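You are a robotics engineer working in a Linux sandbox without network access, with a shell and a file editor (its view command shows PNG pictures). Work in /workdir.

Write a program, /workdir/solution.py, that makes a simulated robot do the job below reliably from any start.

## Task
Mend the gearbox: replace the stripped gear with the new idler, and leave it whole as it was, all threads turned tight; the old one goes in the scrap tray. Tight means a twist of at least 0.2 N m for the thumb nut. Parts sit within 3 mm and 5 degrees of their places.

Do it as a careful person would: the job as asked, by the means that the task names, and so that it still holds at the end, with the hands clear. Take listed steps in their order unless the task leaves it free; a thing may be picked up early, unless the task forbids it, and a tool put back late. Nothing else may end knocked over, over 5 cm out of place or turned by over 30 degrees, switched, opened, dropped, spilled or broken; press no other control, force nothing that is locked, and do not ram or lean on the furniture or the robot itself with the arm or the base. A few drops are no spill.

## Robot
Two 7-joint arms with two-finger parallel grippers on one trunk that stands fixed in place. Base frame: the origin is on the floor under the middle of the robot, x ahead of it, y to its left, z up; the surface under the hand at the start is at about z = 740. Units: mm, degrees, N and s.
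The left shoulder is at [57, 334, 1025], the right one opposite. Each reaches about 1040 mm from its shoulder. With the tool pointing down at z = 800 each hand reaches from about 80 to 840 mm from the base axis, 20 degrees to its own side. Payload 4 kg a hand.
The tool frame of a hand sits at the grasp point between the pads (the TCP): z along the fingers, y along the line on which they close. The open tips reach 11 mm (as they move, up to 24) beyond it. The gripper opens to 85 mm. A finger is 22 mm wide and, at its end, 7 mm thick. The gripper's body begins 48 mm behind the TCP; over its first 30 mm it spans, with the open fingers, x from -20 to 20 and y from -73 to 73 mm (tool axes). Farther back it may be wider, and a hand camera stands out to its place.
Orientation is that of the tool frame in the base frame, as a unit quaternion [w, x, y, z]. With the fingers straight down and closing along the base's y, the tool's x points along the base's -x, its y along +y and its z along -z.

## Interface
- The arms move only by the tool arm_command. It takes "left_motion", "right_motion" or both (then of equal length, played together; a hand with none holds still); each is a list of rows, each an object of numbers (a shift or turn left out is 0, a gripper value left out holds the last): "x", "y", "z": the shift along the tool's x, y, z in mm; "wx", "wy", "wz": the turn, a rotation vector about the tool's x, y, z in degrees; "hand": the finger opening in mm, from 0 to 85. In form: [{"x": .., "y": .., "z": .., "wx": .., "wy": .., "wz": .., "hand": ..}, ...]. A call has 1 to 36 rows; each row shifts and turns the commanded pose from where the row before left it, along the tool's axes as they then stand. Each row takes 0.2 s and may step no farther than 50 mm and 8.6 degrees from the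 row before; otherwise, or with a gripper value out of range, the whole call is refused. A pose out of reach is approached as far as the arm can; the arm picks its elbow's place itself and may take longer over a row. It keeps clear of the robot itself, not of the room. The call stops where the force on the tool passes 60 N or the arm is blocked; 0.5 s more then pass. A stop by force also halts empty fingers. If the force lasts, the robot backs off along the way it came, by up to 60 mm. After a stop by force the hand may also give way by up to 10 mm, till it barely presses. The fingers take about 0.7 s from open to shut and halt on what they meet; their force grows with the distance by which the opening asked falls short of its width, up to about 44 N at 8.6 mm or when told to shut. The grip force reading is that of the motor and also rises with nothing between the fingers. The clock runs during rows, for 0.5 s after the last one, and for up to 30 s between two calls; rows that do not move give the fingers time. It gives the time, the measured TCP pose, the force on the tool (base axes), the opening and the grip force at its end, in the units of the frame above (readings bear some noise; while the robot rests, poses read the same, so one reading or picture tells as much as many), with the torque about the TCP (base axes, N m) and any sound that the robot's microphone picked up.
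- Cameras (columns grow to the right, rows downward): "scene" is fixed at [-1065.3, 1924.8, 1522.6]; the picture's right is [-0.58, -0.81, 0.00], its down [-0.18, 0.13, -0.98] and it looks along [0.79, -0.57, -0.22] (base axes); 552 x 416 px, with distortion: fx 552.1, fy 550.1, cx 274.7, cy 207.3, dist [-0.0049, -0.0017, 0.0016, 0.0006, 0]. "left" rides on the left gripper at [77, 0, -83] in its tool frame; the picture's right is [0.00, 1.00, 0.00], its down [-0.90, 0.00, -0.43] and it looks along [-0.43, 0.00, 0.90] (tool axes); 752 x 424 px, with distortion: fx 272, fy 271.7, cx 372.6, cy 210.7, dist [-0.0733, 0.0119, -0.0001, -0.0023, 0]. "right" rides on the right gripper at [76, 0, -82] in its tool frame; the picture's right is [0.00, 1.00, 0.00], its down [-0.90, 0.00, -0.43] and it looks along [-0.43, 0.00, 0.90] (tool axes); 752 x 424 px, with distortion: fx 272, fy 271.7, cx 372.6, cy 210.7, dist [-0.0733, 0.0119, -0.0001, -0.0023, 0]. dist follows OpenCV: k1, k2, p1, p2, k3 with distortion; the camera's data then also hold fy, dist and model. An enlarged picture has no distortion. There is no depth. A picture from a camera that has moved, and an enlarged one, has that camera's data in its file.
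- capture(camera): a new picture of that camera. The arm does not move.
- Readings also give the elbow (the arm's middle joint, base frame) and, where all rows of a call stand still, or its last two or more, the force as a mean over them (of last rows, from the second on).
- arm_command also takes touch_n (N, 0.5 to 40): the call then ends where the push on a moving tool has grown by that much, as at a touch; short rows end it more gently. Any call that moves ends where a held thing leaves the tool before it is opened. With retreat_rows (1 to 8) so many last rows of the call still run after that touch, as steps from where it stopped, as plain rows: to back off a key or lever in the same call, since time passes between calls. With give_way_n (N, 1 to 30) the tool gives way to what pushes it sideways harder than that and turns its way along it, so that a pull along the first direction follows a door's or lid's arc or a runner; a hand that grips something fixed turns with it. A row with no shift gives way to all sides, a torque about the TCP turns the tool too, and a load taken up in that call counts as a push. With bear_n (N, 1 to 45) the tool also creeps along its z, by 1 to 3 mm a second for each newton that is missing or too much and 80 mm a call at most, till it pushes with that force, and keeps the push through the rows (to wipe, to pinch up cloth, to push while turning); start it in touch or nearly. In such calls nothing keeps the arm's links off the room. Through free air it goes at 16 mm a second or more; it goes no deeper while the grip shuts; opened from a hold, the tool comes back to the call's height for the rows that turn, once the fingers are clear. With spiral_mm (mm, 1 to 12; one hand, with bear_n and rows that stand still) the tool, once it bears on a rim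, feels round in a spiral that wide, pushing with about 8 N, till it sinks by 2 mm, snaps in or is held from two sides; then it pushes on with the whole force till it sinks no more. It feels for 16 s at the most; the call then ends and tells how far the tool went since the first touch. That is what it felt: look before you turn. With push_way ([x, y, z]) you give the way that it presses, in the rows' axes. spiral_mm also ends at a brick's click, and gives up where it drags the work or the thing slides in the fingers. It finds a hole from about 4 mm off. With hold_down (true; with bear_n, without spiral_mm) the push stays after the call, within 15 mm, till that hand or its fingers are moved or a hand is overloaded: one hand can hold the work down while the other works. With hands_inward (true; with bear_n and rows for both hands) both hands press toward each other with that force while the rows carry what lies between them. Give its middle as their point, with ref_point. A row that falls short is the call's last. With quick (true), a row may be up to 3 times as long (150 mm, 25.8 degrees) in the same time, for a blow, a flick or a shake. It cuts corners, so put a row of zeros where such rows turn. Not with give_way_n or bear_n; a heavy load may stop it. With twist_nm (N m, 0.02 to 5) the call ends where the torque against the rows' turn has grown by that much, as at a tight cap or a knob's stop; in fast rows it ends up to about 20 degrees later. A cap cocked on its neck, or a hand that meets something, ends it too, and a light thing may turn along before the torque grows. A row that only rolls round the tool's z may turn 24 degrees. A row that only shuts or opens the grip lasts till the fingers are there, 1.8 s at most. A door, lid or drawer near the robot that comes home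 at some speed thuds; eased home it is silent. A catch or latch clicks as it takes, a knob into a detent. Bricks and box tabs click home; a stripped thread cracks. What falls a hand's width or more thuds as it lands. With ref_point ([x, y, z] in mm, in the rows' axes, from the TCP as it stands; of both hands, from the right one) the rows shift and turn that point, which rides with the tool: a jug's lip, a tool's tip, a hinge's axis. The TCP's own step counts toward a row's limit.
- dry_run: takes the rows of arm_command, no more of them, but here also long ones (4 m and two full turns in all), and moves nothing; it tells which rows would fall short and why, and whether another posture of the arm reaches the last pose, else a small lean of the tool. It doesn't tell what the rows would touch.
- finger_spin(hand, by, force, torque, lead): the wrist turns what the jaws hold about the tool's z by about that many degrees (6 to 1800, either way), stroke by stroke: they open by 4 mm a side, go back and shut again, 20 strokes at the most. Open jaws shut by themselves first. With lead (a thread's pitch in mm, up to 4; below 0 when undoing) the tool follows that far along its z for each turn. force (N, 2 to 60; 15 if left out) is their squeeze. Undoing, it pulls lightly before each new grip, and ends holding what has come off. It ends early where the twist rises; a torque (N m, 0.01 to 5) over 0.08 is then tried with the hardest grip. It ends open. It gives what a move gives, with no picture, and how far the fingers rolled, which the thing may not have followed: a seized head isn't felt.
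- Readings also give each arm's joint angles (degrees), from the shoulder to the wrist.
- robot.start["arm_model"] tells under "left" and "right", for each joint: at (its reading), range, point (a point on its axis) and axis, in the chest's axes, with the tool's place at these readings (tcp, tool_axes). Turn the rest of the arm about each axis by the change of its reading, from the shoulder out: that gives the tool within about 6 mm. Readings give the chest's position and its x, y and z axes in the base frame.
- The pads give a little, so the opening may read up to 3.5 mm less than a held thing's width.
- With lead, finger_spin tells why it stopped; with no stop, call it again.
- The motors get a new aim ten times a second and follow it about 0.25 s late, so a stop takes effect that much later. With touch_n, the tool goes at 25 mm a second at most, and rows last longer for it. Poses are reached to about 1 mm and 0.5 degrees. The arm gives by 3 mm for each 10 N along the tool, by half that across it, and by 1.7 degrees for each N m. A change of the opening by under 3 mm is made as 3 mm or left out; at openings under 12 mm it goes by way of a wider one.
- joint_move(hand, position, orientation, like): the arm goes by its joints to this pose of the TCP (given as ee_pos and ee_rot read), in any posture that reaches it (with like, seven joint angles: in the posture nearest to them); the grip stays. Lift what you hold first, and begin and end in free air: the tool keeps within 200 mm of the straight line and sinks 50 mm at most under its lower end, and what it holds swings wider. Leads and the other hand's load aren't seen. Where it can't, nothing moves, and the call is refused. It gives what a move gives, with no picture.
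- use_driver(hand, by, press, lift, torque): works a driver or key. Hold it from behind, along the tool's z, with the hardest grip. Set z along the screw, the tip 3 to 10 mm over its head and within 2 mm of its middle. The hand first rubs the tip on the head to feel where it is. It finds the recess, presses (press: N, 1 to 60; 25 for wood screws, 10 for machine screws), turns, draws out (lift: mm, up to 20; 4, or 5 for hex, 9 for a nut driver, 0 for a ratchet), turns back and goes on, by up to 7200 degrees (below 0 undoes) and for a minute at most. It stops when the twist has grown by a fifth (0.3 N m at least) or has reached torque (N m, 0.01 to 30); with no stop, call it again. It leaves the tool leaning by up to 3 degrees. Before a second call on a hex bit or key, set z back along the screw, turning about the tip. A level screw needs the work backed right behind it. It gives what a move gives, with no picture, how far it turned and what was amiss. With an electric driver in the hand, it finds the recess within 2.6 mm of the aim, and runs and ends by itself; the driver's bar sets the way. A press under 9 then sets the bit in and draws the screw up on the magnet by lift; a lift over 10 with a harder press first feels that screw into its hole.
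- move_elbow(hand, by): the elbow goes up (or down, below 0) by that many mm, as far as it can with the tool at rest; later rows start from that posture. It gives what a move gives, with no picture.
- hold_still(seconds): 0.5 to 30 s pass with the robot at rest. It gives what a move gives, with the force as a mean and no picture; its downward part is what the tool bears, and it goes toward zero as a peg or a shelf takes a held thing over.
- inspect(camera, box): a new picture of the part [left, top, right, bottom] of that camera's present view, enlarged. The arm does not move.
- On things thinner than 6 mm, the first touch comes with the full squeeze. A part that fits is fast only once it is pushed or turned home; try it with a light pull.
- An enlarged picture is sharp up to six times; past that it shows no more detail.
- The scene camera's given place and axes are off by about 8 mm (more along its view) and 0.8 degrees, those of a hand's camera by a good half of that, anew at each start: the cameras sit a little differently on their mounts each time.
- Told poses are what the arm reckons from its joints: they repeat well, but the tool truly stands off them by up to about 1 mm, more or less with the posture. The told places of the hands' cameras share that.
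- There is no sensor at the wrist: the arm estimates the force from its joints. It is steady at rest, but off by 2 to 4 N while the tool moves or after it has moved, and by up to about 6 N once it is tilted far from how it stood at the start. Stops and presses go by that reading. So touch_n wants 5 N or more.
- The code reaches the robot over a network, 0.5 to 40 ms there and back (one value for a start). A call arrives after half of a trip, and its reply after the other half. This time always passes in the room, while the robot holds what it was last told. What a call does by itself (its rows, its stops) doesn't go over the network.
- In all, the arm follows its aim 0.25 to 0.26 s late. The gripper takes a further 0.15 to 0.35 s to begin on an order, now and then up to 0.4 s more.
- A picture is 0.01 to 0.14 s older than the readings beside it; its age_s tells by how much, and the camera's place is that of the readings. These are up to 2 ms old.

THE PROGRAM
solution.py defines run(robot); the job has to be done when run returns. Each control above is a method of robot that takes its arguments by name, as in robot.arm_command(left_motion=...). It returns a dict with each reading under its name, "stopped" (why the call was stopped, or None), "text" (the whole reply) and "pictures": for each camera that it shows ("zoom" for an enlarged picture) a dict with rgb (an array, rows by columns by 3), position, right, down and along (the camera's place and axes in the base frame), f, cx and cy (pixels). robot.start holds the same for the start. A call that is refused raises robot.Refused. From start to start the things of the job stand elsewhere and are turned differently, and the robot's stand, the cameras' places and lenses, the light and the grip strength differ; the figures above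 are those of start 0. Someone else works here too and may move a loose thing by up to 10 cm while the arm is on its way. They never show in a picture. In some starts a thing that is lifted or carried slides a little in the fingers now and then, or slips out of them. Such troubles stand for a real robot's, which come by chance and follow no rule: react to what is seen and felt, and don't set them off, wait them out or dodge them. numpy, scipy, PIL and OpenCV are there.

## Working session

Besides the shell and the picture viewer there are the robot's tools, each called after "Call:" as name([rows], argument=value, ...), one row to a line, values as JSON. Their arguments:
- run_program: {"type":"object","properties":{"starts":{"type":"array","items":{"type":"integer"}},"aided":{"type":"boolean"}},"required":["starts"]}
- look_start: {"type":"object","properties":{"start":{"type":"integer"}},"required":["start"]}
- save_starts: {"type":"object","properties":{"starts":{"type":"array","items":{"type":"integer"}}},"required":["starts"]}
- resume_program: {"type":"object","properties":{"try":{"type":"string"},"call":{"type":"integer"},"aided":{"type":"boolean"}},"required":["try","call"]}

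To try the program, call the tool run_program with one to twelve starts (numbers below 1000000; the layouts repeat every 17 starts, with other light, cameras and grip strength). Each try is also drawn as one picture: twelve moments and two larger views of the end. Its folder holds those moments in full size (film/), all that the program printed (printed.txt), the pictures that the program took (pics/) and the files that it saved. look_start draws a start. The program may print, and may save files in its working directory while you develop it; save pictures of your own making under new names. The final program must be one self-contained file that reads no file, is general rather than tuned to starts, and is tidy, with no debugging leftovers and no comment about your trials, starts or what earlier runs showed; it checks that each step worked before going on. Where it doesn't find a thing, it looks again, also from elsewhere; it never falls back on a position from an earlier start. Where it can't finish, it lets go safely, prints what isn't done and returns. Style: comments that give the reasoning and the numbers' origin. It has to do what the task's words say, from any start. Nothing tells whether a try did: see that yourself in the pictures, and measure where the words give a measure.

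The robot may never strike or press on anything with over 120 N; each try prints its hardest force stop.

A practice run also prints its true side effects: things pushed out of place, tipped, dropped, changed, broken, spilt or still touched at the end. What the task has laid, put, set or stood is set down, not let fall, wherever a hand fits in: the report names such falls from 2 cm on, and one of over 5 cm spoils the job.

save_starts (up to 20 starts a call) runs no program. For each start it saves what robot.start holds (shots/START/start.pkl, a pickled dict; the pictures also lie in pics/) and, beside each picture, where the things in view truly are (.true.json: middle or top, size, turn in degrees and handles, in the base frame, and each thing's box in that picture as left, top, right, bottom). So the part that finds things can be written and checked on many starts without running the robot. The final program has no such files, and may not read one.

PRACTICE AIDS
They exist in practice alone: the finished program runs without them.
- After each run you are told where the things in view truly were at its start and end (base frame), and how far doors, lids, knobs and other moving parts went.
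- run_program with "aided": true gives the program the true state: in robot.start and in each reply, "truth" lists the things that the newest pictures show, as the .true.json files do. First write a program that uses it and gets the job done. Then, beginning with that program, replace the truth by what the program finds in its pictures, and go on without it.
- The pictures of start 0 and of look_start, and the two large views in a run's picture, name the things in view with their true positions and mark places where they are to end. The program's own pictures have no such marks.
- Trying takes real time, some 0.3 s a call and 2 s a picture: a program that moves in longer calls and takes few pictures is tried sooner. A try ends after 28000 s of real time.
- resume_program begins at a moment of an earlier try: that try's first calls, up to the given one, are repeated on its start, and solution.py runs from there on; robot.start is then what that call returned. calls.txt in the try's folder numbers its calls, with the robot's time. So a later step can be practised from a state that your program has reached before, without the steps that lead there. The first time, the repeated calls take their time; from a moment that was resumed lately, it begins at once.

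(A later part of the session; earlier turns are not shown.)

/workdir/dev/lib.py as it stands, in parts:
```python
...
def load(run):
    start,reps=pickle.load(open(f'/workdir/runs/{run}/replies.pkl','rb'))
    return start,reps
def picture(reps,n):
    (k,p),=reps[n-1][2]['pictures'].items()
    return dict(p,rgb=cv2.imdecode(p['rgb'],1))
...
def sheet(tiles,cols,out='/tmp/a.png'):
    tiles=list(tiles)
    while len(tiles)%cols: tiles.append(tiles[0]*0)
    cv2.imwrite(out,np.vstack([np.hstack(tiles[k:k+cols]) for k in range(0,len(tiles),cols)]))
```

Call:
run_program(starts=[1000,1001,1002,1003,1004,1005,1006,1007,1008,1009,1010,1011])

```text
start 1000: the program ran to its end; ended at 697 s after 264 calls; force stops 0; side effects: none; picture: runs/030_start1000/film.png
truly, at the start (base frame, mm): output gear middle [630.0, -22.0, 778.0], turned -90.0 degrees; idler middle [630.0, 196.0, 751.0], turned 119.0 degrees; gearbox cover middle [630.0, 15.0, 799.0], turned -90.0 degrees; thumb nut middle [630.0, 99.0, 805.0], turned -90.0 degrees; thumb nut middle [630.0, -69.0, 805.0], turned -90.0 degrees; stripped gear middle [630.0, 29.0, 778.0], turned -83.0 degrees; steer scrap top [640.0, -205.0, 744.0], turned -90.0 degrees; scrap tray middle [640.0, -205.0, 752.0], turned -90.0 degrees; drive shoe middle [570.0, 385.0, 759.0], turned -90.0 degrees; sampler barrel middle [655.0, 355.0, 780.0], turned -90.0 degrees
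truly, at the end (base frame, mm): output gear middle [630.0, -22.0, 778.0], turned -90.0 degrees; idler middle [630.0, 28.0, 778.0], turned 112.0 degrees; gearbox cover middle [630.0, 15.0, 799.0], turned -90.0 degrees; thumb nut middle [630.0, 99.0, 805.0], turned -56.0 degrees; thumb nut middle [630.0, -69.0, 805.0], turned 109.0 degrees; stripped gear middle [636.0, -204.0, 755.0], turned -98.0 degrees; steer scrap top [640.0, -205.0, 744.0], turned -90.0 degrees; drive shoe middle [570.0, 385.0, 759.0], turned -90.0 degrees; sampler barrel middle [655.0, 355.0, 780.0], turned -90.0 degrees
Done: the new idler is in, the gearbox is closed and tight, the stripped gear is in the tray.
time 697.1 calls 264 cpu 17

start 1001: the program ran to its end; ended at 726 s after 279 calls; force stops 0; side effects: none; picture: runs/030_start1001/film.png
truly, at the start (base frame, mm): output gear middle [578.0, -30.0, 778.0], turned -180.0 degrees; idler middle [676.0, 44.0, 751.0], turned -18.0 degrees; gearbox cover middle [615.0, -30.0, 799.0], turned -180.0 degrees; thumb nut middle [699.0, -30.0, 805.0], turned -180.0 degrees; thumb nut middle [531.0, -30.0, 805.0], turned -180.0 degrees; stripped gear middle [629.0, -30.0, 778.0], turned -172.0 degrees; steer scrap top [395.0, -40.0, 744.0], turned -180.0 degrees; leaflet middle [560.0, -338.0, 873.0], turned 171.0 degrees; scrap tray middle [395.0, -40.0, 752.0], turned -180.0 degrees
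truly, at the end (base frame, mm): output gear middle [578.0, -30.0, 778.0], turned -180.0 degrees; idler middle [629.0, -30.0, 778.0], turned -23.0 degrees; gearbox cover middle [615.0, -29.0, 799.0], turned -180.0 degrees; thumb nut middle [699.0, -30.0, 805.0], turned 34.0 degrees; thumb nut middle [531.0, -30.0, 805.0], turned 21.0 degrees; stripped gear middle [396.0, -40.0, 755.0], turned 97.0 degrees; steer scrap top [395.0, -40.0, 744.0], turned -180.0 degrees; leaflet middle [560.0, -338.0, 873.0], turned 171.0 degrees
Trying again: the scrap tray is not to be seen.
Done: the new idler is in, the gearbox is closed and tight, the stripped gear is in the tray.
time 725.9 calls 279 cpu 17

start 1002: the program ran to its end; ended at 747 s after 275 calls; force stops 0; side effects: none; picture: runs/030_start1002/film.png
truly, at the start (base frame, mm): output gear middle [680.0, -22.0, 778.0], turned -90.0 degrees; idler middle [772.0, 53.0, 751.0], turned 121.0 degrees; gearbox cover middle [680.0, 15.0, 799.0], turned -90.0 degrees; thumb nut middle [680.0, 99.0, 805.0], turned -90.0 degrees; thumb nut middle [680.0, -69.0, 805.0], turned -90.0 degrees; stripped gear middle [680.0, 28.0, 778.0], turned -83.0 degrees; steer scrap top [690.0, -205.0, 744.0], turned -90.0 degrees; scrap tray middle [690.0, -205.0, 752.0], turned -90.0 degrees; drive shoe middle [620.0, 385.0, 759.0], turned -90.0 degrees; sampler barrel middle [705.0, 355.0, 780.0], turned -90.0 degrees
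truly, at the end (base frame, mm): output gear middle [680.0, -22.0, 778.0], turned -90.0 degrees; idler middle [680.0, 28.0, 778.0], turned -172.0 degrees; gearbox cover middle [680.0, 15.0, 799.0], turned -90.0 degrees; thumb nut middle [680.0, 99.0, 805.0], turned -59.0 degrees; thumb nut middle [680.0, -69.0, 805.0], turned 115.0 degrees; stripped gear middle [689.0, -204.0, 755.0], turned -113.0 degrees; steer scrap top [690.0, -205.0, 744.0], turned -90.0 degrees; sampler barrel middle [705.0, 355.0, 780.0], turned -90.0 degrees
Done: the new idler is in, the gearbox is closed and tight, the stripped gear is in the tray.
time 746.8 calls 275 cpu 17

start 1003: the program ran to its end; ended at 715 s after 271 calls; force stops 0; side effects: none; picture: runs/030_start1003/film.png
truly, at the start (base frame, mm): output gear middle [630.0, 28.0, 778.0], turned -90.0 degrees; idler middle [675.0, 267.0, 751.0], turned 72.0 degrees; gearbox cover middle [630.0, 65.0, 799.0], turned -90.0 degrees; thumb nut middle [630.0, 149.0, 805.0], turned -90.0 degrees; thumb nut middle [630.0, -19.0, 805.0], turned -90.0 degrees; stripped gear middle [630.0, 78.0, 778.0], turned -83.0 degrees; steer scrap top [640.0, -155.0, 744.0], turned -90.0 degrees; drive shoe middle [570.0, 435.0, 759.0], turned -90.0 degrees; sampler barrel middle [655.0, 405.0, 780.0], turned -90.0 degrees; scrap tray middle [640.0, -155.0, 752.0], turned -90.0 degrees
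truly, at the end (base frame, mm): output gear middle [630.0, 28.0, 778.0], turned -90.0 degrees; idler middle [630.0, 78.0, 778.0], turned 67.0 degrees; gearbox cover middle [630.0, 65.0, 799.0], turned -90.0 degrees; thumb nut middle [630.0, 149.0, 805.0], turned -44.0 degrees; thumb nut middle [630.0, -19.0, 805.0], turned 97.0 degrees; stripped gear middle [636.0, -156.0, 755.0], turned -83.0 degrees; steer scrap top [640.0, -155.0, 744.0], turned -90.0 degrees; drive shoe middle [570.0, 435.0, 759.0], turned -90.0 degrees; sampler barrel middle [655.0, 405.0, 780.0], turned -90.0 degrees
Done: the new idler is in, the gearbox is closed and tight, the stripped gear is in the tray.
time 715.2 calls 271 cpu 17

start 1004: the program ran to its end; ended at 679 s after 259 calls; force stops 0; side effects: none; picture: runs/030_start1004/film.png
truly, at the start (base frame, mm): output gear middle [630.0, -72.0, 778.0], turned -90.0 degrees; idler middle [724.0, 110.0, 751.0], turned -145.0 degrees; gearbox cover middle [630.0, -35.0, 799.0], turned -90.0 degrees; thumb nut middle [630.0, 49.0, 805.0], turned -90.0 degrees; thumb nut middle [630.0, -119.0, 805.0], turned -90.0 degrees; stripped gear middle [630.0, -22.0, 778.0], turned -83.0 degrees; steer scrap top [640.0, -255.0, 744.0], turned -90.0 degrees; sampler barrel middle [655.0, 305.0, 780.0], turned -90.0 degrees; drive shoe middle [570.0, 335.0, 759.0], turned -90.0 degrees; scrap tray middle [640.0, -255.0, 752.0], turned -90.0 degrees
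truly, at the end (base frame, mm): output gear middle [630.0, -72.0, 778.0], turned -90.0 degrees; idler middle [630.0, -22.0, 778.0], turned -142.0 degrees; gearbox cover middle [630.0, -35.0, 799.0], turned -90.0 degrees; thumb nut middle [630.0, 49.0, 805.0], turned -178.0 degrees; thumb nut middle [630.0, -119.0, 805.0], turned 112.0 degrees; stripped gear middle [640.0, -255.0, 755.0], turned -98.0 degrees; steer scrap top [640.0, -255.0, 744.0], turned -90.0 degrees; drive shoe middle [570.0, 335.0, 759.0], turned -90.0 degrees; sampler barrel middle [655.0, 305.0, 780.0], turned -90.0 degrees
Done: the new idler is in, the gearbox is closed and tight, the stripped gear is in the tray.
time 679.0 calls 259 cpu 17

start 1005: the program ran to its end; ended at 733 s after 335 calls; force stops 0; side effects: none; picture: runs/030_start1005/film.png
truly, at the start (base frame, mm): output gear middle [630.0, 28.0, 778.0], turned -90.0 degrees; idler middle [545.0, 8.0, 751.0], turned -57.0 degrees; gearbox cover middle [630.0, 65.0, 799.0], turned -90.0 degrees; thumb nut middle [630.0, 149.0, 805.0], turned -90.0 degrees; thumb nut middle [630.0, -19.0, 805.0], turned -90.0 degrees; stripped gear middle [630.0, 78.0, 778.0], turned -83.0 degrees; steer scrap top [640.0, -155.0, 744.0], turned -90.0 degrees; scrap tray middle [640.0, -155.0, 752.0], turned -90.0 degrees
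truly, at the end (base frame, mm): output gear middle [630.0, 28.0, 778.0], turned -90.0 degrees; idler middle [630.0, 78.0, 778.0], turned -53.0 degrees; gearbox cover middle [630.0, 64.0, 799.0], turned -90.0 degrees; thumb nut middle [630.0, 149.0, 805.0], turned -39.0 degrees; thumb nut middle [630.0, -19.0, 805.0], turned -78.0 degrees; stripped gear middle [640.0, -156.0, 755.0], turned -84.0 degrees; steer scrap top [640.0, -155.0, 744.0], turned -90.0 degrees; drive shoe middle [570.0, 435.0, 759.0], turned -90.0 degrees; sampler barrel middle [655.0, 405.0, 780.0], turned -90.0 degrees
Done: the new idler is in, the gearbox is closed and tight, the stripped gear is in the tray.
time 732.9 calls 335 cpu 16

start 1006: the program ran to its end; ended at 713 s after 260 calls; force stops 0; side effects: none; picture: runs/030_start1006/film.png
truly, at the start (base frame, mm): output gear middle [680.0, 28.0, 778.0], turned -90.0 degrees; idler middle [584.0, 131.0, 751.0], turned -134.0 degrees; gearbox cover middle [680.0, 65.0, 799.0], turned -90.0 degrees; thumb nut middle [680.0, 149.0, 805.0], turned -90.0 degrees; thumb nut middle [680.0, -19.0, 805.0], turned -90.0 degrees; stripped gear middle [680.0, 78.0, 778.0], turned -83.0 degrees; steer scrap top [690.0, -155.0, 744.0], turned -90.0 degrees; drive shoe middle [620.0, 435.0, 759.0], turned -90.0 degrees; sampler barrel middle [705.0, 405.0, 780.0], turned -90.0 degrees; scrap tray middle [690.0, -155.0, 752.0], turned -90.0 degrees
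truly, at the end (base frame, mm): output gear middle [680.0, 28.0, 778.0], turned -90.0 degrees; idler middle [680.0, 78.0, 778.0], turned -129.0 degrees; gearbox cover middle [680.0, 65.0, 799.0], turned -90.0 degrees; thumb nut middle [680.0, 149.0, 805.0], turned -59.0 degrees; thumb nut middle [680.0, -19.0, 805.0], turned 129.0 degrees; stripped gear middle [689.0, -155.0, 755.0], turned -98.0 degrees; steer scrap top [690.0, -155.0, 744.0], turned -90.0 degrees; drive shoe middle [620.0, 435.0, 759.0], turned -90.0 degrees; sampler barrel middle [705.0, 405.0, 780.0], turned -90.0 degrees
Done: the new idler is in, the gearbox is closed and tight, the stripped gear is in the tray.
time 712.9 calls 260 cpu 17

start 1007: the program ran to its end; ended at 728 s after 268 calls; force stops 0; side effects: none; picture: runs/030_start1007/film.png
truly, at the start (base frame, mm): output gear middle [680.0, 28.0, 778.0], turned -90.0 degrees; idler middle [598.0, 110.0, 751.0], turned 61.0 degrees; gearbox cover middle [680.0, 65.0, 799.0], turned -90.0 degrees; thumb nut middle [680.0, 149.0, 805.0], turned -90.0 degrees; thumb nut middle [680.0, -19.0, 805.0], turned -90.0 degrees; stripped gear middle [680.0, 78.0, 778.0], turned -83.0 degrees; steer scrap top [690.0, -155.0, 744.0], turned -90.0 degrees; drive shoe middle [620.0, 435.0, 759.0], turned -90.0 degrees; sampler barrel middle [705.0, 405.0, 780.0], turned -90.0 degrees; scrap tray middle [690.0, -155.0, 752.0], turned -90.0 degrees
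truly, at the end (base frame, mm): output gear middle [680.0, 28.0, 778.0], turned -90.0 degrees; idler middle [680.0, 79.0, 778.0], turned 68.0 degrees; gearbox cover middle [680.0, 64.0, 799.0], turned -90.0 degrees; thumb nut middle [680.0, 149.0, 805.0], turned 137.0 degrees; thumb nut middle [680.0, -19.0, 805.0], turned 40.0 degrees; stripped gear middle [689.0, -156.0, 755.0], turned -98.0 degrees; steer scrap top [690.0, -155.0, 744.0], turned -90.0 degrees; drive shoe middle [620.0, 435.0, 759.0], turned -90.0 degrees; sampler barrel middle [705.0, 405.0, 780.0], turned -90.0 degrees
Done: the new idler is in, the gearbox is closed and tight, the stripped gear is in the tray.
time 727.8 calls 268 cpu 17

start 1008: the program ran to its end; ended at 890 s after 349 calls; force stops 0; side effects: none; picture: runs/030_start1008/film.png
truly, at the start (base frame, mm): output gear middle [630.0, -72.0, 778.0], turned -90.0 degrees; idler middle [725.0, -50.0, 751.0], turned 11.0 degrees; gearbox cover middle [630.0, -35.0, 799.0], turned -90.0 degrees; thumb nut middle [630.0, 49.0, 805.0], turned -90.0 degrees; thumb nut middle [630.0, -119.0, 805.0], turned -90.0 degrees; stripped gear middle [630.0, -22.0, 778.0], turned -83.0 degrees; steer scrap top [640.0, -255.0, 744.0], turned -90.0 degrees; scrap tray middle [640.0, -255.0, 752.0], turned -90.0 degrees; drive shoe middle [570.0, 335.0, 759.0], turned -90.0 degrees; sampler barrel middle [655.0, 305.0, 780.0], turned -90.0 degrees
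truly, at the end (base frame, mm): output gear middle [630.0, -72.0, 778.0], turned -90.0 degrees; idler middle [630.0, -21.0, 778.0], turned 7.0 degrees; gearbox cover middle [630.0, -35.0, 799.0], turned -90.0 degrees; thumb nut middle [630.0, 49.0, 805.0], turned 147.0 degrees; thumb nut middle [630.0, -119.0, 805.0], turned 174.0 degrees; stripped gear middle [635.0, -257.0, 755.0], turned -97.0 degrees; steer scrap top [640.0, -255.0, 744.0], turned -90.0 degrees; drive shoe middle [570.0, 335.0, 759.0], turned -90.0 degrees; sampler barrel middle [655.0, 305.0, 780.0], turned -90.0 degrees
Trying again: the thumb nut slipped out of the fingers.
Trying again: the thumb nut slipped out of the fingers.
Done: the new idler is in, the gearbox is closed and tight, the stripped gear is in the tray.
time 890.2 calls 349 cpu 27

start 1009: the program ran to its end; ended at 719 s after 278 calls; force stops 0; side effects: none; picture: runs/030_start1009/film.png
truly, at the start (base frame, mm): output gear middle [630.0, 28.0, 778.0], turned -90.0 degrees; idler middle [537.0, 92.0, 751.0], turned -56.0 degrees; gearbox cover middle [630.0, 65.0, 799.0], turned -90.0 degrees; thumb nut middle [630.0, 149.0, 805.0], turned -90.0 degrees; thumb nut middle [630.0, -19.0, 805.0], turned -90.0 degrees; stripped gear middle [630.0, 79.0, 778.0], turned -83.0 degrees; steer scrap top [640.0, -155.0, 744.0], turned -90.0 degrees; scrap tray middle [640.0, -155.0, 752.0], turned -90.0 degrees; drive shoe middle [570.0, 435.0, 759.0], turned -90.0 degrees
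truly, at the end (base frame, mm): output gear middle [630.0, 28.0, 778.0], turned -88.0 degrees; idler middle [630.0, 78.0, 778.0], turned -55.0 degrees; gearbox cover middle [630.0, 65.0, 799.0], turned -90.0 degrees; thumb nut middle [630.0, 149.0, 805.0], turned 166.0 degrees; thumb nut middle [630.0, -19.0, 805.0], turned 112.0 degrees; stripped gear middle [639.0, -156.0, 755.0], turned -83.0 degrees; steer scrap top [640.0, -155.0, 744.0], turned -90.0 degrees; drive shoe middle [570.0, 435.0, 759.0], turned -90.0 degrees; sampler barrel middle [655.0, 405.0, 780.0], turned -90.0 degrees
Done: the new idler is in, the gearbox is closed and tight, the stripped gear is in the tray.
time 718.8 calls 278 cpu 16

start 1010: the program ran to its end; ended at 59 s after 43 calls; force stops 0; side effects: none; picture: runs/030_start1010/film.png
truly, at the start (base frame, mm): output gear middle [630.0, -122.0, 778.0], turned -90.0 degrees; idler middle [542.0, -158.0, 751.0], turned 67.0 degrees; gearbox cover middle [630.0, -85.0, 799.0], turned -90.0 degrees; thumb nut middle [630.0, -1.0, 805.0], turned -90.0 degrees; thumb nut middle [630.0, -169.0, 805.0], turned -90.0 degrees; stripped gear middle [630.0, -71.0, 778.0], turned -83.0 degrees; steer scrap top [730.0, -25.0, 744.0], turned -73.0 degrees; drive shoe middle [570.0, 285.0, 759.0], turned -90.0 degrees; sampler barrel middle [655.0, 255.0, 780.0], turned -90.0 degrees
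truly, at the end (base frame, mm): output gear middle [630.0, -122.0, 778.0], turned -90.0 degrees; idler middle [542.0, -158.0, 751.0], turned 67.0 degrees; gearbox cover middle [630.0, -85.0, 799.0], turned -90.0 degrees; thumb nut middle [630.0, -1.0, 805.0], turned -90.0 degrees; thumb nut middle [630.0, -169.0, 805.0], turned -90.0 degrees; stripped gear middle [630.0, -71.0, 778.0], turned -83.0 degrees; steer scrap top [730.0, -25.0, 744.0], turned -73.0 degrees; drive shoe middle [570.0, 285.0, 759.0], turned -90.0 degrees; sampler barrel middle [655.0, 255.0, 780.0], turned -90.0 degrees
Trying again: the right arm didn't get where it was going (None).
Trying again: the right arm didn't get where it was going (None).
Trying again: the right arm didn't get where it was going (None).
Trying again: the right arm didn't get where it was going (None).
Trying again: the right arm didn't get where it was going (None).
Stopped: it went wrong too often. Not done: find the gearbox and calibrate the cameras; take the first thumb nut off; take the second thumb nut off; take the cover off; put the stripped gear in the scrap tray; fit the new idler; put the cover back; screw the first thumb nut tight; screw the second thumb nut tight; take the hands away.
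time 59.2 calls 43 cpu 13

start 1011: the program ran to its end; ended at 32 s after 12 calls; force stops 0; side effects: none; picture: runs/030_start1011/film.png
truly, at the start (base frame, mm): output gear middle [578.0, 70.0, 778.0], turned 180.0 degrees; idler middle [837.0, 10.0, 751.0], turned 63.0 degrees; gearbox cover middle [615.0, 70.0, 799.0], turned 180.0 degrees; thumb nut middle [699.0, 70.0, 805.0], turned -180.0 degrees; thumb nut middle [531.0, 70.0, 805.0], turned -180.0 degrees; stripped gear middle [629.0, 70.0, 778.0], turned -173.0 degrees; steer scrap top [611.0, -28.0, 744.0], turned -167.0 degrees; leaflet middle [624.0, -260.0, 873.0], turned 178.0 degrees; scrap tray middle [611.0, -28.0, 752.0], turned -167.0 degrees
truly, at the end (base frame, mm): output gear middle [578.0, 70.0, 778.0], turned 180.0 degrees; idler middle [837.0, 10.0, 751.0], turned 63.0 degrees; gearbox cover middle [615.0, 70.0, 799.0], turned 180.0 degrees; thumb nut middle [699.0, 70.0, 805.0], turned -180.0 degrees; thumb nut middle [531.0, 70.0, 805.0], turned -180.0 degrees; stripped gear middle [629.0, 70.0, 778.0], turned -173.0 degrees; steer scrap top [611.0, -28.0, 744.0], turned -167.0 degrees; leaflet middle [624.0, -260.0, 873.0], turned 178.0 degrees
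Stopped: the right camera couldn't be calibrated on the gearbox. Not done: find the gearbox and calibrate the cameras; take the first thumb nut off; take the second thumb nut off; take the cover off; put the stripped gear in the scrap tray; fit the new idler; put the cover back; screw the first thumb nut tight; screw the second thumb nut tight; take the hands away.
time 32.2 calls 12 cpu 3
```

```bash
cd /workdir; cat dev/log.sh; ls runs/030_start1010 runs/030_start1010/* | head -40; cut -c1-230 runs/030_start1010/log.txt 2>/dev/null | head -70
```

```text
#!/bin/bash
# usage: log.sh run [pattern to drop]
grep -v "pic call\|${2:-zzzz}" /workdir/runs/$1/log.txt | sed 's/array//g; s/Footprint//; s/np.float64//g; s/  */ /g' | cut -c1-${W:-170}
runs/030_start1010/calls.txt
runs/030_start1010/film.png
runs/030_start1010/log.txt
runs/030_start1010/map.png
runs/030_start1010/printed.txt
runs/030_start1010/replies.pkl
runs/030_start1010/solution.py

runs/030_start1010:
calls.txt
film
film.png
log.txt
map.png
pics
printed.txt
replies.pkl
solution.py

runs/030_start1010/film:
00_0s.png
01_7s.png
02_12s.png
03_20s.png
04_26s.png
05_32s.png
06_32s.png
07_40s.png
08_46s.png
09_53s.png
10_59s.png
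11_59s.png

runs/030_start1010/pics:
000_left.json
000_left.png
000_right.json
000_right.png
000_scene.json
000_scene.png
   0 ===== find the gearbox and calibrate the cameras
   2 gearbox Box(middle=array([629., -88., 740.]), yaw=88.0) 4.510976791381836
   2 tray Footprint(middle=array([736., -20., 740.]), yaw=102, half=(55.0, 45.0), height=25.0) 0.9903696775436401
   2 idler Footprint(middle=array([ 540., -160.,  750.]), yaw=0.0, half=(26.0, 26.0), height=22.5)
   7 travel left [ 420.  500. 1070.] yaw 55 [0. 0. 0.] top 799 stretch 534 bend 79 [  1.  80. 150.] off 0.9 
  10 travel right [ 643.65 -132.51 1060.  ] yaw 9 [ 0. -0.  0.] top 848 stretch 709 bend 100 [ -40.  106. -175.] off 0.9 
  10    pic call 5 capture
  10 tray Footprint(middle=array([736., -24., 740.]), yaw=102, half=(55.0, 45.0), height=25.0) 0.9942249059677124
  10 idler Footprint(middle=array([ 540., -160.,  750.]), yaw=0.0, half=(26.0, 26.0), height=22.5)
  12 travel right [ 671.89 -122.41  870.  ] yaw 9 [0. 0. 0.] top 848 stretch 668 bend 74 [ -44.   82. -169.] off 1.2 
  12    pic call 7 capture
  14    call 8 ['right hand out of reach, approached as far as the arm can: row 3 (row 3: joint 7 at its end (1 is at the shoulder); short by 3.0 mm and 5.0 degrees)']
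  15    call 9 ['right hand out of reach, approached as far as the arm can: row 1 (row 1: joint 7 at its end (1 is at the shoulder); short by 4.0 mm and 6.0 degrees)']
  15 travel right [ 635.1  -174.33  870.  ] yaw -85 [ 0. 20.  0.] top 850 stretch 606 bend 61 [ -90.  110. -175.] off 53.4 
  15 MISHAP the right arm didn't get where it was going (None)
  17    call 11 ['right hand out of reach, approached as far as the arm can: row 1 (row 1: joint 7 at its end (1 is at the shoulder); short by 18.0 mm and 0.0 degrees)']
  17 gearbox Box(middle=array([629., -88., 740.]), yaw=88.0) 4.75761604309082
  17 tray Footprint(middle=array([736., -20., 740.]), yaw=108, half=(55.0, 45.0), height=25.0) 0.9945628046989441
  17 idler Footprint(middle=array([ 540., -160.,  750.]), yaw=0.0, half=(26.0, 26.0), height=22.5)
  20 travel right [ 643.65 -132.51 1060.  ] yaw 9 [ 0. -0.  0.] top 848 stretch 709 bend 100 [ -68.  115. -169.] off 1.2 
  20    pic call 13 capture
  20 tray Footprint(middle=array([736., -20., 740.]), yaw=108, half=(55.0, 45.0), height=25.0) 0.9942956566810608
  20 idler Footprint(middle=array([ 540., -160.,  750.]), yaw=0.0, half=(26.0, 26.0), height=22.5)
  22 travel right [ 671.89 -122.41  870.  ] yaw 9 [0. 0. 0.] top 848 stretch 668 bend 74 [ -72.   97. -160.] off 1.8 
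  22    pic call 15 capture
  24    call 16 ['right hand out of reach, approached as far as the arm can: row 3 (row 3: joint 7 at its end (1 is at the shoulder); short by 3.0 mm and 4.0 degrees)']
  25    call 17 ['right hand out of reach, approached as far as the arm can: row 1 (row 1: joint 7 at its end (1 is at the shoulder); short by 4.0 mm and 7.0 degrees)']
  25 travel right [ 635.1  -174.33  870.  ] yaw -85 [ 0. 20.  0.] top 850 stretch 606 bend 61 [ -84.  107. -175.] off 54.1 
  25 MISHAP the right arm didn't get where it was going (None)
  26    call 19 ['right hand out of reach, approached as far as the arm can: row 1 (row 1: joint 7 at its end (1 is at the shoulder); short by 19.0 mm and 0.0 degrees)']
  26 gearbox Box(middle=array([629., -88., 740.]), yaw=88.0) 4.775475025177002
  26 tray Footprint(middle=array([736., -20., 740.]), yaw=108, half=(55.0, 45.0), height=25.0) 0.994318425655365
  26 idler Footprint(middle=array([ 540., -160.,  750.]), yaw=0.0, half=(26.0, 26.0), height=22.5)
  30 travel right [ 643.65 -132.51 1060.  ] yaw 9 [ 0. -0.  0.] top 848 stretch 709 bend 100 [ -68.  115. -169.] off 0.7 
  30    pic call 21 capture
  30 tray Footprint(middle=array([736., -20., 740.]), yaw=108, half=(55.0, 45.0), height=25.0) 0.9942584037780762
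  30 idler Footprint(middle=array([ 540., -160.,  750.]), yaw=0.0, half=(26.0, 26.0), height=22.5)
  32 travel right [ 671.89 -122.41  870.  ] yaw 9 [0. 0. 0.] top 848 stretch 668 bend 74 [ -74.   97. -160.] off 1.0 
  32    pic call 23 capture
  34    call 24 ['right hand out of reach, approached as far as the arm can: row 3 (row 3: joint 7 at its end (1 is at the shoulder); short by 3.0 mm and 4.0 degrees)']
  34    call 25 ['right hand out of reach, approached as far as the arm can: row 1 (row 1: joint 7 at its end (1 is at the shoulder); short by 4.0 mm and 6.0 degrees)']
  34 travel right [ 635.1  -174.33  870.  ] yaw -85 [ 0. 20.  0.] top 850 stretch 606 bend 61 [ -85.  108. -175.] off 53.6 
  34 MISHAP the right arm didn't get where it was going (None)
  36    call 27 ['right hand out of reach, approached as far as the arm can: row 1 (row 1: joint 7 at its end (1 is at the shoulder); short by 18.0 mm and 0.0 degrees)']
  36 gearbox Box(middle=array([629., -88., 740.]), yaw=88.0) 4.783393383026123
  36 tray Footprint(middle=array([736., -20., 740.]), yaw=108, half=(55.0, 45.0), height=25.0) 0.9948468208312988
  36 idler Footprint(middle=array([ 540., -160.,  750.]), yaw=0.0, half=(26.0, 26.0), height=22.5)
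  40 travel right [ 643.65 -132.51 1060.  ] yaw 9 [ 0. -0.  0.] top 848 stretch 709 bend 100 [ -68.  114. -169.] off 1.6 
  40    pic call 29 capture
  40 tray Footprint(middle=array([736., -20., 740.]), yaw=108, half=(55.0, 45.0), height=25.0) 0.9950110912322998
  40 idler Footprint(middle=array([ 540., -160.,  750.]), yaw=0.0, half=(26.0, 26.0), height=22.5)
  42 travel right [ 671.89 -122.41  870.  ] yaw 9 [0. 0. 0.] top 848 stretch 668 bend 74 [ -74.   97. -160.] off 1.1 
  42    pic call 31 capture
  44    call 32 ['right hand out of reach, approached as far as the arm can: row 3 (row 3: joint 7 at its end (1 is at the shoulder); short by 3.0 mm and 4.0 degrees)']
  45    call 33 ['right hand out of reach, approached as far as the arm can: row 1 (row 1: joint 7 at its end (1 is at the shoulder); short by 4.0 mm and 6.0 degrees)']
  45 travel right [ 635.1  -174.33  870.  ] yaw -85 [ 0. 20.  0.] top 850 stretch 606 bend 61 [ -85.  107. -175.] off 52.7 
  45 MISHAP the right arm didn't get where it was going (None)
  46    call 35 ['right hand out of reach, approached as far as the arm can: row 1 (row 1: joint 7 at its end (1 is at the shoulder); short by 18.0 mm and 0.0 degrees)']
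  46 gearbox Box(middle=array([629., -88., 740.]), yaw=88.0) 4.767895221710205
  46 tray Footprint(middle=array([736., -20., 740.]), yaw=108, half=(55.0, 45.0), height=25.0) 0.9953435063362122
  46 idler Footprint(middle=array([ 540., -160.,  750.]), yaw=0.0, half=(26.0, 26.0), height=22.5)
  50 travel right [ 643.65 -132.51 1060.  ] yaw 9 [ 0. -0.  0.] top 848 stretch 709 bend 100 [ -68.  114. -169.] off 0.6 
  50    pic call 37 capture
  50 tray Footprint(middle=array([736., -20., 740.]), yaw=108, half=(55.0, 45.0), height=25.0) 0.9955887794494629
  50 idler Footprint(middle=array([ 540., -160.,  750.]), yaw=0.0, half=(26.0, 26.0), height=22.5)
  53 travel right [ 671.89 -122.41  870.  ] yaw 9 [0. 0. 0.] top 848 stretch 668 bend 74 [ -74.   98. -160.] off 1.8 
  53    pic call 39 capture
  54    call 40 ['right hand out of reach, approached as far as the arm can: row 3 (row 3: joint 7 at its end (1 is at the shoulder); short by 3.0 mm and 4.0 degrees)']
  55    call 41 ['right hand out of reach, approached as far as the arm can: row 1 (row 1: joint 7 at its end (1 is at the shoulder); short by 4.0 mm and 7.0 degrees)']
  55 travel right [ 635.1  -174.33  870.  ] yaw -85 [ 0. 20.  0.] top 850 stretch 606 bend 61 [ -84.  107. -175.] off 52.8 
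```

```bash
cd /workdir && cut -c1-230 runs/030_start1011/log.txt 2>/dev/null | head -60; cat dev/lib.py
```

```text
   0 ===== find the gearbox and calibrate the cameras
   2 gearbox Box(middle=array([617.,  83., 740.]), yaw=4.0) 3.561901569366455
   6 travel right [ 420. -500. 1070.] yaw -55 [0. 0. 0.] top 799 stretch 534 bend 79 [ -0.  80. 151.] off 0.8 
   8 travel left [ 450.   60. 1060.] yaw 25 [0. 0. 0.] top 799 stretch 590 bend 82 [ 17.  84. 106.] off 0.5 
   8    pic call 5 capture
   8 gearbox Box(middle=array([416., 572., 740.]), yaw=-176.0) 3.895021438598633
   8 tray Footprint(middle=array([624., -28., 740.]), yaw=12, half=(55.0, 45.0), height=25.0) 0.992922306060791
   8 idler Footprint(middle=array([840.,  12., 750.]), yaw=0.0, half=(26.0, 26.0), height=22.5)
  14 travel left [ 420.  500. 1070.] yaw 55 [0. 0. 0.] top 894 stretch 534 bend 79 [  5.  79. 146.] off 1.3 
  23 travel right [336.55 384.21 870.  ] yaw -76 [ 0. 15.  0.] top 1045 stretch 721 bend 75 [ 8. 76. 36.] off 2.6 
  23    pic call 9 capture
  23 Traceback (most recent call last):
  File "solution.py", line 2205, in run
    job.persist(step)
    ~~~~~~~~~~~^^^^^^
  File "solution.py", line 2164, in persist
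    return step()
  File "solution.py", line 1785, in survey
    self.calibrate(hand)
    ~~~~~~~~~~~~~~^^^^^^
  File "solution.py", line 1857, in calibrate
    raise Failed(f"the {hand.name} camera couldn't be calibrated on the gearbox")
<run_path>.Failed: the right camera couldn't be calibrated on the gearbox

  32 travel right [ 420. -500. 1070.] yaw -55 [0. 0. 0.] top 1045 stretch 534 bend 79 [  0.  80. 150.] off 1.2 
import pickle,json,sys,glob,time
exec(''.join(open(f).read() for f in sorted(glob.glob('/workdir/src/*.py'))))
np.set_printoptions(suppress=True,precision=2,linewidth=200)
def dbg(*a): pass
def dbg_save(*a): pass
def dbg_map(*a): pass
def load(run):
    start,reps=pickle.load(open(f'/workdir/runs/{run}/replies.pkl','rb'))
    return start,reps
def picture(reps,n):
    (k,p),=reps[n-1][2]['pictures'].items()
    return dict(p,rgb=cv2.imdecode(p['rgb'],1))
def eyes(run):
    out={}
    for h in ('left','right'):
        pics,err,tint,box=pickle.load(open(f'/workdir/runs/{run}/cal_{h}.pkl','rb'))
        e=Eye(); e.error=err; e.bench_tint=tint; out[h]=(e,Box(*box),[View(p,e) for p in pics])
    return out
def view_at(run,reps,n,E=None):
    E=E or eyes(run); return View(picture(reps,n),E[reps[n-1][1]['camera']][0])
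def sheet(tiles,cols,out='/tmp/a.png'):
    tiles=list(tiles)
    while len(tiles)%cols: tiles.append(tiles[0]*0)
    cv2.imwrite(out,np.vstack([np.hstack(tiles[k:k+cols]) for k in range(0,len(tiles),cols)]))
```

```bash
cd /workdir && python3 - <<'E'
exec(open('dev/lib.py').read())
for run in ('030_start1010','030_start1011'):
    start,reps=load(run)
    for h in ('left','right'):
        print(run,h,start[h+'_ee_pos'],start[h+'_ee_rot'],start[h+'_joint angles'])
    for k,(n,kw,r) in enumerate(reps[:9]):
        print(k+1,n,list(kw)[:1],r.get('right_ee_pos'),r.get('right_joint angles'))
start,reps=load('030_start1010')
print([ (j['at'],j['range']) for j in start['arm_model']['right']['joints']] if 'joints' in start['arm_model']['right'] else start['arm_model']['right'])
start,reps=load('030_start1011')
t=[start['pictures'][h]['rgb'] for h in ('left','right')]+[picture(reps,5)['rgb'],picture(reps,9)['rgb']]
sheet([cv2.cvtColor(x,cv2.COLOR_RGB2BGR) for x in t],2)
E
```

```text
030_start1010 left [442.9, 125.1, 1088.5] [0.001, 0.0, 1.0, 0.0] [7.5, 19.2, -30.0, 78.0, 9.6, 85.1, 143.2]
030_start1010 right [515.4, -357.2, 1023.9] [0.001, 0.0, 1.0, 0.0] [30.1, 26.6, 52.3, 85.4, -21.2, 78.3, -156.4]
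1 arm_command ['left_motion'] [515.4, -357.2, 1023.9] [30.1, 26.5, 52.3, 85.4, -21.2, 78.3, -156.4]
2 arm_command ['right_motion'] [515.5, -357.0, 1060.1] [30.0, 25.2, 52.9, 80.3, -20.0, 84.2, -157.8]
3 arm_command ['left_motion'] [515.6, -356.8, 1060.1] [30.0, 25.2, 52.9, 80.2, -20.0, 84.2, -157.8]
4 arm_command ['right_motion'] [643.6, -133.2, 1059.5] [32.6, 50.6, 54.1, 34.1, -40.2, 105.7, -175.4]
5 capture ['camera'] None None
6 arm_command ['right_motion'] [671.4, -121.4, 869.7] [36.7, 60.8, 51.7, 52.6, -43.9, 82.4, -168.8]
7 capture ['camera'] None None
8 arm_command ['right_motion'] [665.6, -129.9, 870.0] [40.5, 74.3, 89.7, 50.7, -77.7, 102.8, -175.1]
9 arm_command ['right_motion'] [664.5, -129.8, 869.9] [40.4, 79.6, 103.1, 51.1, -90.0, 109.9, -174.9]
030_start1011 left [470.7, 271.4, 1042.2] [0.0, 0.0, 1.0, 0.0] [-23.7, 20.7, -44.8, 88.2, 14.8, 77.1, 157.5]
030_start1011 right [446.0, -112.2, 1090.1] [0.0, 0.0, 1.0, 0.0] [13.2, 19.7, -23.9, 76.1, 7.9, 85.7, 143.6]
1 arm_command ['left_motion'] [446.0, -112.2, 1090.0] [13.2, 19.7, -23.9, 76.1, 7.9, 85.7, 143.6]
2 arm_command ['right_motion'] [446.0, -112.2, 1090.0] [13.2, 19.7, -23.9, 76.1, 7.9, 85.7, 143.6]
3 arm_command ['right_motion'] [419.4, -500.6, 1070.0] [-25.7, 12.2, 0.1, 88.2, -0.3, 79.6, 151.1]
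4 arm_command ['left_motion'] [419.3, -500.2, 1070.1] [-25.6, 12.1, 0.1, 88.3, -0.2, 79.6, 151.0]
5 capture ['camera'] None None
6 arm_command ['left_motion'] [419.4, -499.8, 1070.1] [-25.6, 12.1, 0.1, 88.3, -0.2, 79.6, 151.0]
7 arm_command ['right_motion'] [335.8, 383.7, 868.6] [61.8, 68.7, -17.9, 24.8, 8.1, 75.7, 36.0]
8 arm_command ['right_motion'] [335.7, 383.5, 867.6] [61.8, 68.7, -17.9, 25.1, 8.1, 75.6, 36.0]
9 capture ['camera'] None None
{'at': [30.14, 26.55, 52.32, 85.43, -21.16, 78.33, -156.44], 'range': [[-175.0, 175.0], [-126.0, 126.0], [-175.0, 175.0], [2.0, 145.0], [-175.0, 175.0], [-117.0, 117.0], [-175.0, 175.0]], 'point': [[60.0, -330.0, -128.4], [62.7, -334.6, 0.0], [147.2, -293.0, 188.2], [230.5, -240.1, 374.1], [419.7, -315.9, 330.0], [514.9, -357.2, 308.7], [515.1, -357.1, 141.2]], 'axis': [[0.0, 0.0, 1.0], [-0.502, 0.8648, 0.0], [-0.3866, -0.2244, -0.8945], [0.3055, 0.884, -0.3538], [-0.8982, 0.3908, 0.2011], [0.3989, 0.917, -0.0002], [-0.0011, 0.0007, 1.0]], 'slides': [False, False, False, False, False, False, False], 'tcp': [515.3, -357.2, -0.8], 'tool_axes': [[-1.0, -0.0008, -0.0011], [-0.0008, 1.0, -0.0007], [0.0011, -0.0007, -1.0]]}
```

View /tmp/a.png

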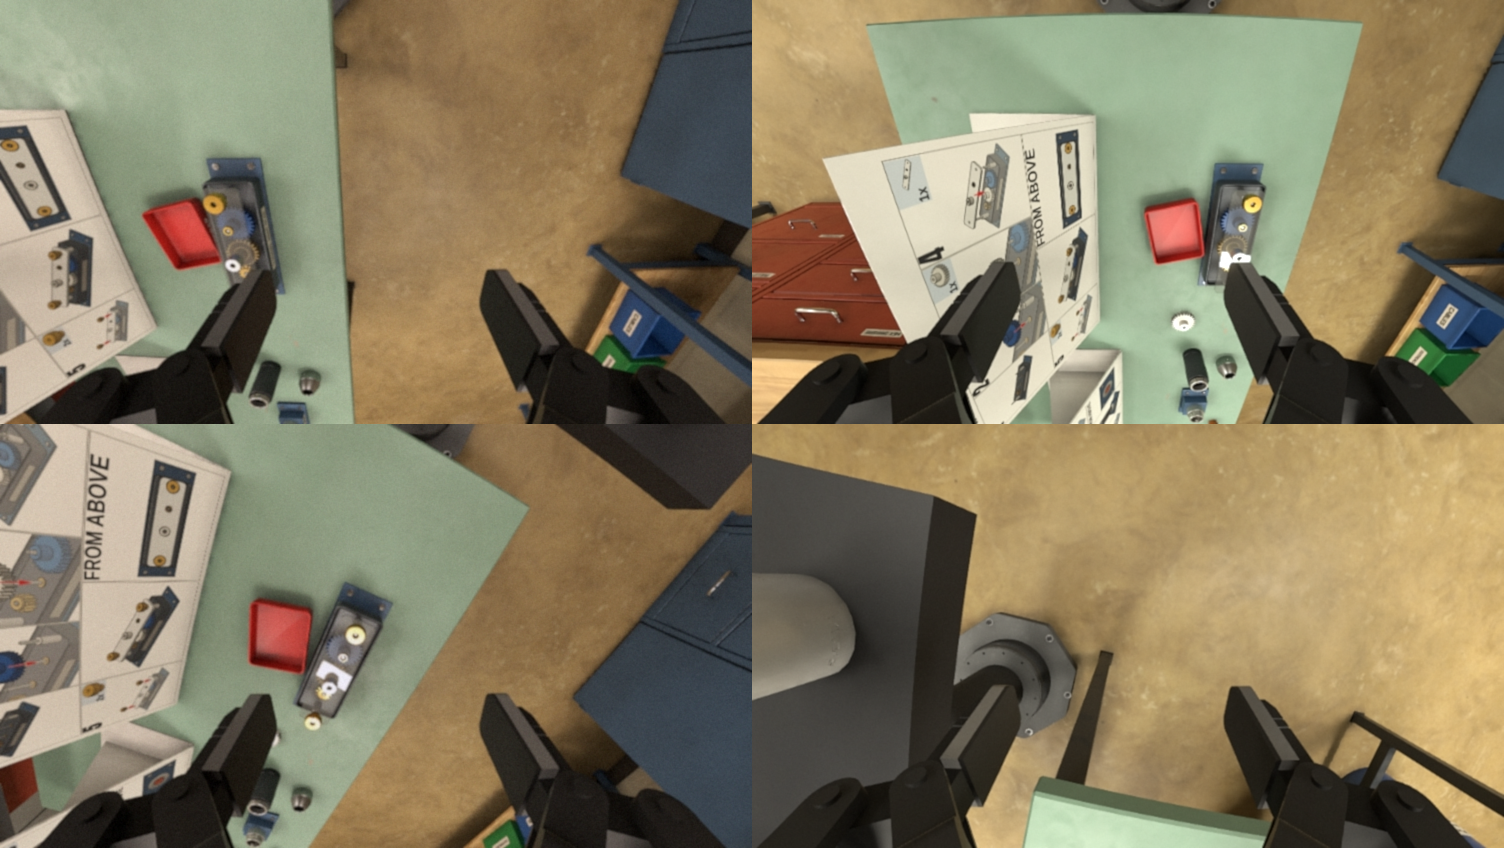

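Call:
save_starts(starts=[3000,3001,3002,3003,3004,3005,3006,3007,3008,3009,3010,3011,3012,3013,3014,3015,3016,3017,3018,3019])

```text
shots/3000: start.pkl, pics/000_scene.true.json, pics/000_right.true.json, pics/000_left.true.json
shots/3001: start.pkl, pics/000_scene.true.json, pics/000_right.true.json, pics/000_left.true.json
shots/3002: start.pkl, pics/000_scene.true.json, pics/000_right.true.json, pics/000_left.true.json
shots/3003: start.pkl, pics/000_scene.true.json, pics/000_right.true.json, pics/000_left.true.json
shots/3004: start.pkl, pics/000_scene.true.json, pics/000_right.true.json, pics/000_left.true.json
shots/3005: start.pkl, pics/000_scene.true.json, pics/000_right.true.json, pics/000_left.true.json
shots/3006: start.pkl, pics/000_scene.true.json, pics/000_right.true.json, pics/000_left.true.json
shots/3007: start.pkl, pics/000_scene.true.json, pics/000_right.true.json, pics/000_left.true.json
shots/3008: start.pkl, pics/000_scene.true.json, pics/000_right.true.json, pics/000_left.true.json
shots/3009: start.pkl, pics/000_scene.true.json, pics/000_right.true.json, pics/000_left.true.json
shots/3010: start.pkl, pics/000_scene.true.json, pics/000_right.true.json, pics/000_left.true.json
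shots/3011: start.pkl, pics/000_scene.true.json, pics/000_right.true.json, pics/000_left.true.json
shots/3012: start.pkl, pics/000_scene.true.json, pics/000_right.true.json, pics/000_left.true.json
shots/3013: start.pkl, pics/000_scene.true.json, pics/000_right.true.json, pics/000_left.true.json
shots/3014: start.pkl, pics/000_scene.true.json, pics/000_right.true.json, pics/000_left.true.json
shots/3015: start.pkl, pics/000_scene.true.json, pics/000_right.true.json, pics/000_left.true.json
shots/3016: start.pkl, pics/000_scene.true.json, pics/000_right.true.json, pics/000_left.true.json
shots/3017: start.pkl, pics/000_scene.true.json, pics/000_right.true.json, pics/000_left.true.json
shots/3018: start.pkl, pics/000_scene.true.json, pics/000_right.true.json, pics/000_left.true.json
shots/3019: start.pkl, pics/000_scene.true.json, pics/000_right.true.json, pics/000_left.true.json
```

```bash
cd /workdir && ls shots | tr '\n' ' '; ls shots/0 shots/0/pics; cat shots/0/pics/000_left.true.json | head -c 700
```

```text
0 1 10 100 101 102 103 104 105 106 107 108 109 11 110 111 112 113 114 115 116 117 118 12 13 14 15 16 18 2 3 3000 3001 3002 3003 3004 3005 3006 3007 3008 3009 3010 3011 3012 3013 3014 3015 3016 3017 3018 3019 4 5 6 7 8 9 shots/0:
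pics
start.pkl

shots/0/pics:
000_left.json
000_left.png
000_left.true.json
000_right.json
000_right.png
000_right.true.json
000_scene.json
000_scene.png
000_scene.true.json
{"time_s": 0.0, "things": [{"name": "output gear", "centre": [630.0, 28.0, 778.0], "size": [56.0, 56.0, 23.0], "yaw": -90.0, "tilt": 0, "foot_top_z": [767.0, 790.0], "box": [196, 231, 230, 262]}, {"name": "idler", "centre": [675.0, 267.0, 751.0], "size": [52.0, 52.0, 23.0], "yaw": 72.0, "tilt": 0, "foot_top_z": [740.0, 763.0], "box": [341, 247, 370, 272]}, {"name": "gearbox cover", "centre": [630.0, 65.0, 799.0], "size": [196.0, 50.0, 18.0], "yaw": -90.0, "tilt": 0, "foot_top_z": [790.0, 808.0], "box": [167, 240, 290, 268]}, {"name": "thumb nut", "centre": [630.0, 149.0, 805.0], "size": [26.0, 26.0, 19.0], "yaw": -90.0, "tilt": 0, "foot_top_z": [795.0, 814.0], "box": [267, 252, 286, 269]}, {
```

Call:
save_starts(starts=[3020,3021,3022,3023,3024,3025,3026,3027,3028,3029,3030,3031,3032,3033,3034,3035,3036,3037,3038,3039])

```text
shots/3020: start.pkl, pics/000_scene.true.json, pics/000_right.true.json, pics/000_left.true.json
shots/3021: start.pkl, pics/000_scene.true.json, pics/000_right.true.json, pics/000_left.true.json
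shots/3022: start.pkl, pics/000_scene.true.json, pics/000_right.true.json, pics/000_left.true.json
shots/3023: start.pkl, pics/000_scene.true.json, pics/000_right.true.json, pics/000_left.true.json
shots/3024: start.pkl, pics/000_scene.true.json, pics/000_right.true.json, pics/000_left.true.json
shots/3025: start.pkl, pics/000_scene.true.json, pics/000_right.true.json, pics/000_left.true.json
shots/3026: start.pkl, pics/000_scene.true.json, pics/000_right.true.json, pics/000_left.true.json
shots/3027: start.pkl, pics/000_scene.true.json, pics/000_right.true.json, pics/000_left.true.json
shots/3028: start.pkl, pics/000_scene.true.json, pics/000_right.true.json, pics/000_left.true.json
shots/3029: start.pkl, pics/000_scene.true.json, pics/000_right.true.json, pics/000_left.true.json
shots/3030: start.pkl, pics/000_scene.true.json, pics/000_right.true.json, pics/000_left.true.json
shots/3031: start.pkl, pics/000_scene.true.json, pics/000_right.true.json, pics/000_left.true.json
shots/3032: start.pkl, pics/000_scene.true.json, pics/000_right.true.json, pics/000_left.true.json
shots/3033: start.pkl, pics/000_scene.true.json, pics/000_right.true.json, pics/000_left.true.json
shots/3034: start.pkl, pics/000_scene.true.json, pics/000_right.true.json, pics/000_left.true.json
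shots/3035: start.pkl, pics/000_scene.true.json, pics/000_right.true.json, pics/000_left.true.json
shots/3036: start.pkl, pics/000_scene.true.json, pics/000_right.true.json, pics/000_left.true.json
shots/3037: start.pkl, pics/000_scene.true.json, pics/000_right.true.json, pics/000_left.true.json
shots/3038: start.pkl, pics/000_scene.true.json, pics/000_right.true.json, pics/000_left.true.json
shots/3039: start.pkl, pics/000_scene.true.json, pics/000_right.true.json, pics/000_left.true.json
```

Call:
save_starts(starts=[3040,3041,3042,3043,3044,3045,3046,3047,3048,3049,3050,3051,3052,3053,3054,3055,3056,3057,3058,3059])

```text
shots/3040: start.pkl, pics/000_scene.true.json, pics/000_right.true.json, pics/000_left.true.json
shots/3041: start.pkl, pics/000_scene.true.json, pics/000_right.true.json, pics/000_left.true.json
shots/3042: start.pkl, pics/000_scene.true.json, pics/000_right.true.json, pics/000_left.true.json
shots/3043: start.pkl, pics/000_scene.true.json, pics/000_right.true.json, pics/000_left.true.json
shots/3044: start.pkl, pics/000_scene.true.json, pics/000_right.true.json, pics/000_left.true.json
shots/3045: start.pkl, pics/000_scene.true.json, pics/000_right.true.json, pics/000_left.true.json
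shots/3046: start.pkl, pics/000_scene.true.json, pics/000_right.true.json, pics/000_left.true.json
shots/3047: start.pkl, pics/000_scene.true.json, pics/000_right.true.json, pics/000_left.true.json
shots/3048: start.pkl, pics/000_scene.true.json, pics/000_right.true.json, pics/000_left.true.json
shots/3049: start.pkl, pics/000_scene.true.json, pics/000_right.true.json, pics/000_left.true.json
shots/3050: start.pkl, pics/000_scene.true.json, pics/000_right.true.json, pics/000_left.true.json
shots/3051: start.pkl, pics/000_scene.true.json, pics/000_right.true.json, pics/000_left.true.json
shots/3052: start.pkl, pics/000_scene.true.json, pics/000_right.true.json, pics/000_left.true.json
shots/3053: start.pkl, pics/000_scene.true.json, pics/000_right.true.json, pics/000_left.true.json
shots/3054: start.pkl, pics/000_scene.true.json, pics/000_right.true.json, pics/000_left.true.json
shots/3055: start.pkl, pics/000_scene.true.json, pics/000_right.true.json, pics/000_left.true.json
shots/3056: start.pkl, pics/000_scene.true.json, pics/000_right.true.json, pics/000_left.true.json
shots/3057: start.pkl, pics/000_scene.true.json, pics/000_right.true.json, pics/000_left.true.json
shots/3058: start.pkl, pics/000_scene.true.json, pics/000_right.true.json, pics/000_left.true.json
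shots/3059: start.pkl, pics/000_scene.true.json, pics/000_right.true.json, pics/000_left.true.json
```

Call:
save_starts(starts=[3060,3061,3062,3063,3064,3065,3066,3067,3068,3069,3070,3071,3072,3073,3074,3075,3076,3077,1010,1011])

```text
shots/3060: start.pkl, pics/000_scene.true.json, pics/000_right.true.json, pics/000_left.true.json
shots/3061: start.pkl, pics/000_scene.true.json, pics/000_right.true.json, pics/000_left.true.json
shots/3062: start.pkl, pics/000_scene.true.json, pics/000_right.true.json, pics/000_left.true.json
shots/3063: start.pkl, pics/000_scene.true.json, pics/000_right.true.json, pics/000_left.true.json
shots/3064: start.pkl, pics/000_scene.true.json, pics/000_right.true.json, pics/000_left.true.json
shots/3065: start.pkl, pics/000_scene.true.json, pics/000_right.true.json, pics/000_left.true.json
shots/3066: start.pkl, pics/000_scene.true.json, pics/000_right.true.json, pics/000_left.true.json
shots/3067: start.pkl, pics/000_scene.true.json, pics/000_right.true.json, pics/000_left.true.json
shots/3068: start.pkl, pics/000_scene.true.json, pics/000_right.true.json, pics/000_left.true.json
shots/3069: start.pkl, pics/000_scene.true.json, pics/000_right.true.json, pics/000_left.true.json
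shots/3070: start.pkl, pics/000_scene.true.json, pics/000_right.true.json, pics/000_left.true.json
shots/3071: start.pkl, pics/000_scene.true.json, pics/000_right.true.json, pics/000_left.true.json
shots/3072: start.pkl, pics/000_scene.true.json, pics/000_right.true.json, pics/000_left.true.json
shots/3073: start.pkl, pics/000_scene.true.json, pics/000_right.true.json, pics/000_left.true.json
shots/3074: start.pkl, pics/000_scene.true.json, pics/000_right.true.json, pics/000_left.true.json
shots/3075: start.pkl, pics/000_scene.true.json, pics/000_right.true.json, pics/000_left.true.json
shots/3076: start.pkl, pics/000_scene.true.json, pics/000_right.true.json, pics/000_left.true.json
shots/3077: start.pkl, pics/000_scene.true.json, pics/000_right.true.json, pics/000_left.true.json
shots/1010: start.pkl, pics/000_scene.true.json, pics/000_right.true.json, pics/000_left.true.json
shots/1011: start.pkl, pics/000_scene.true.json, pics/000_right.true.json, pics/000_left.true.json
```

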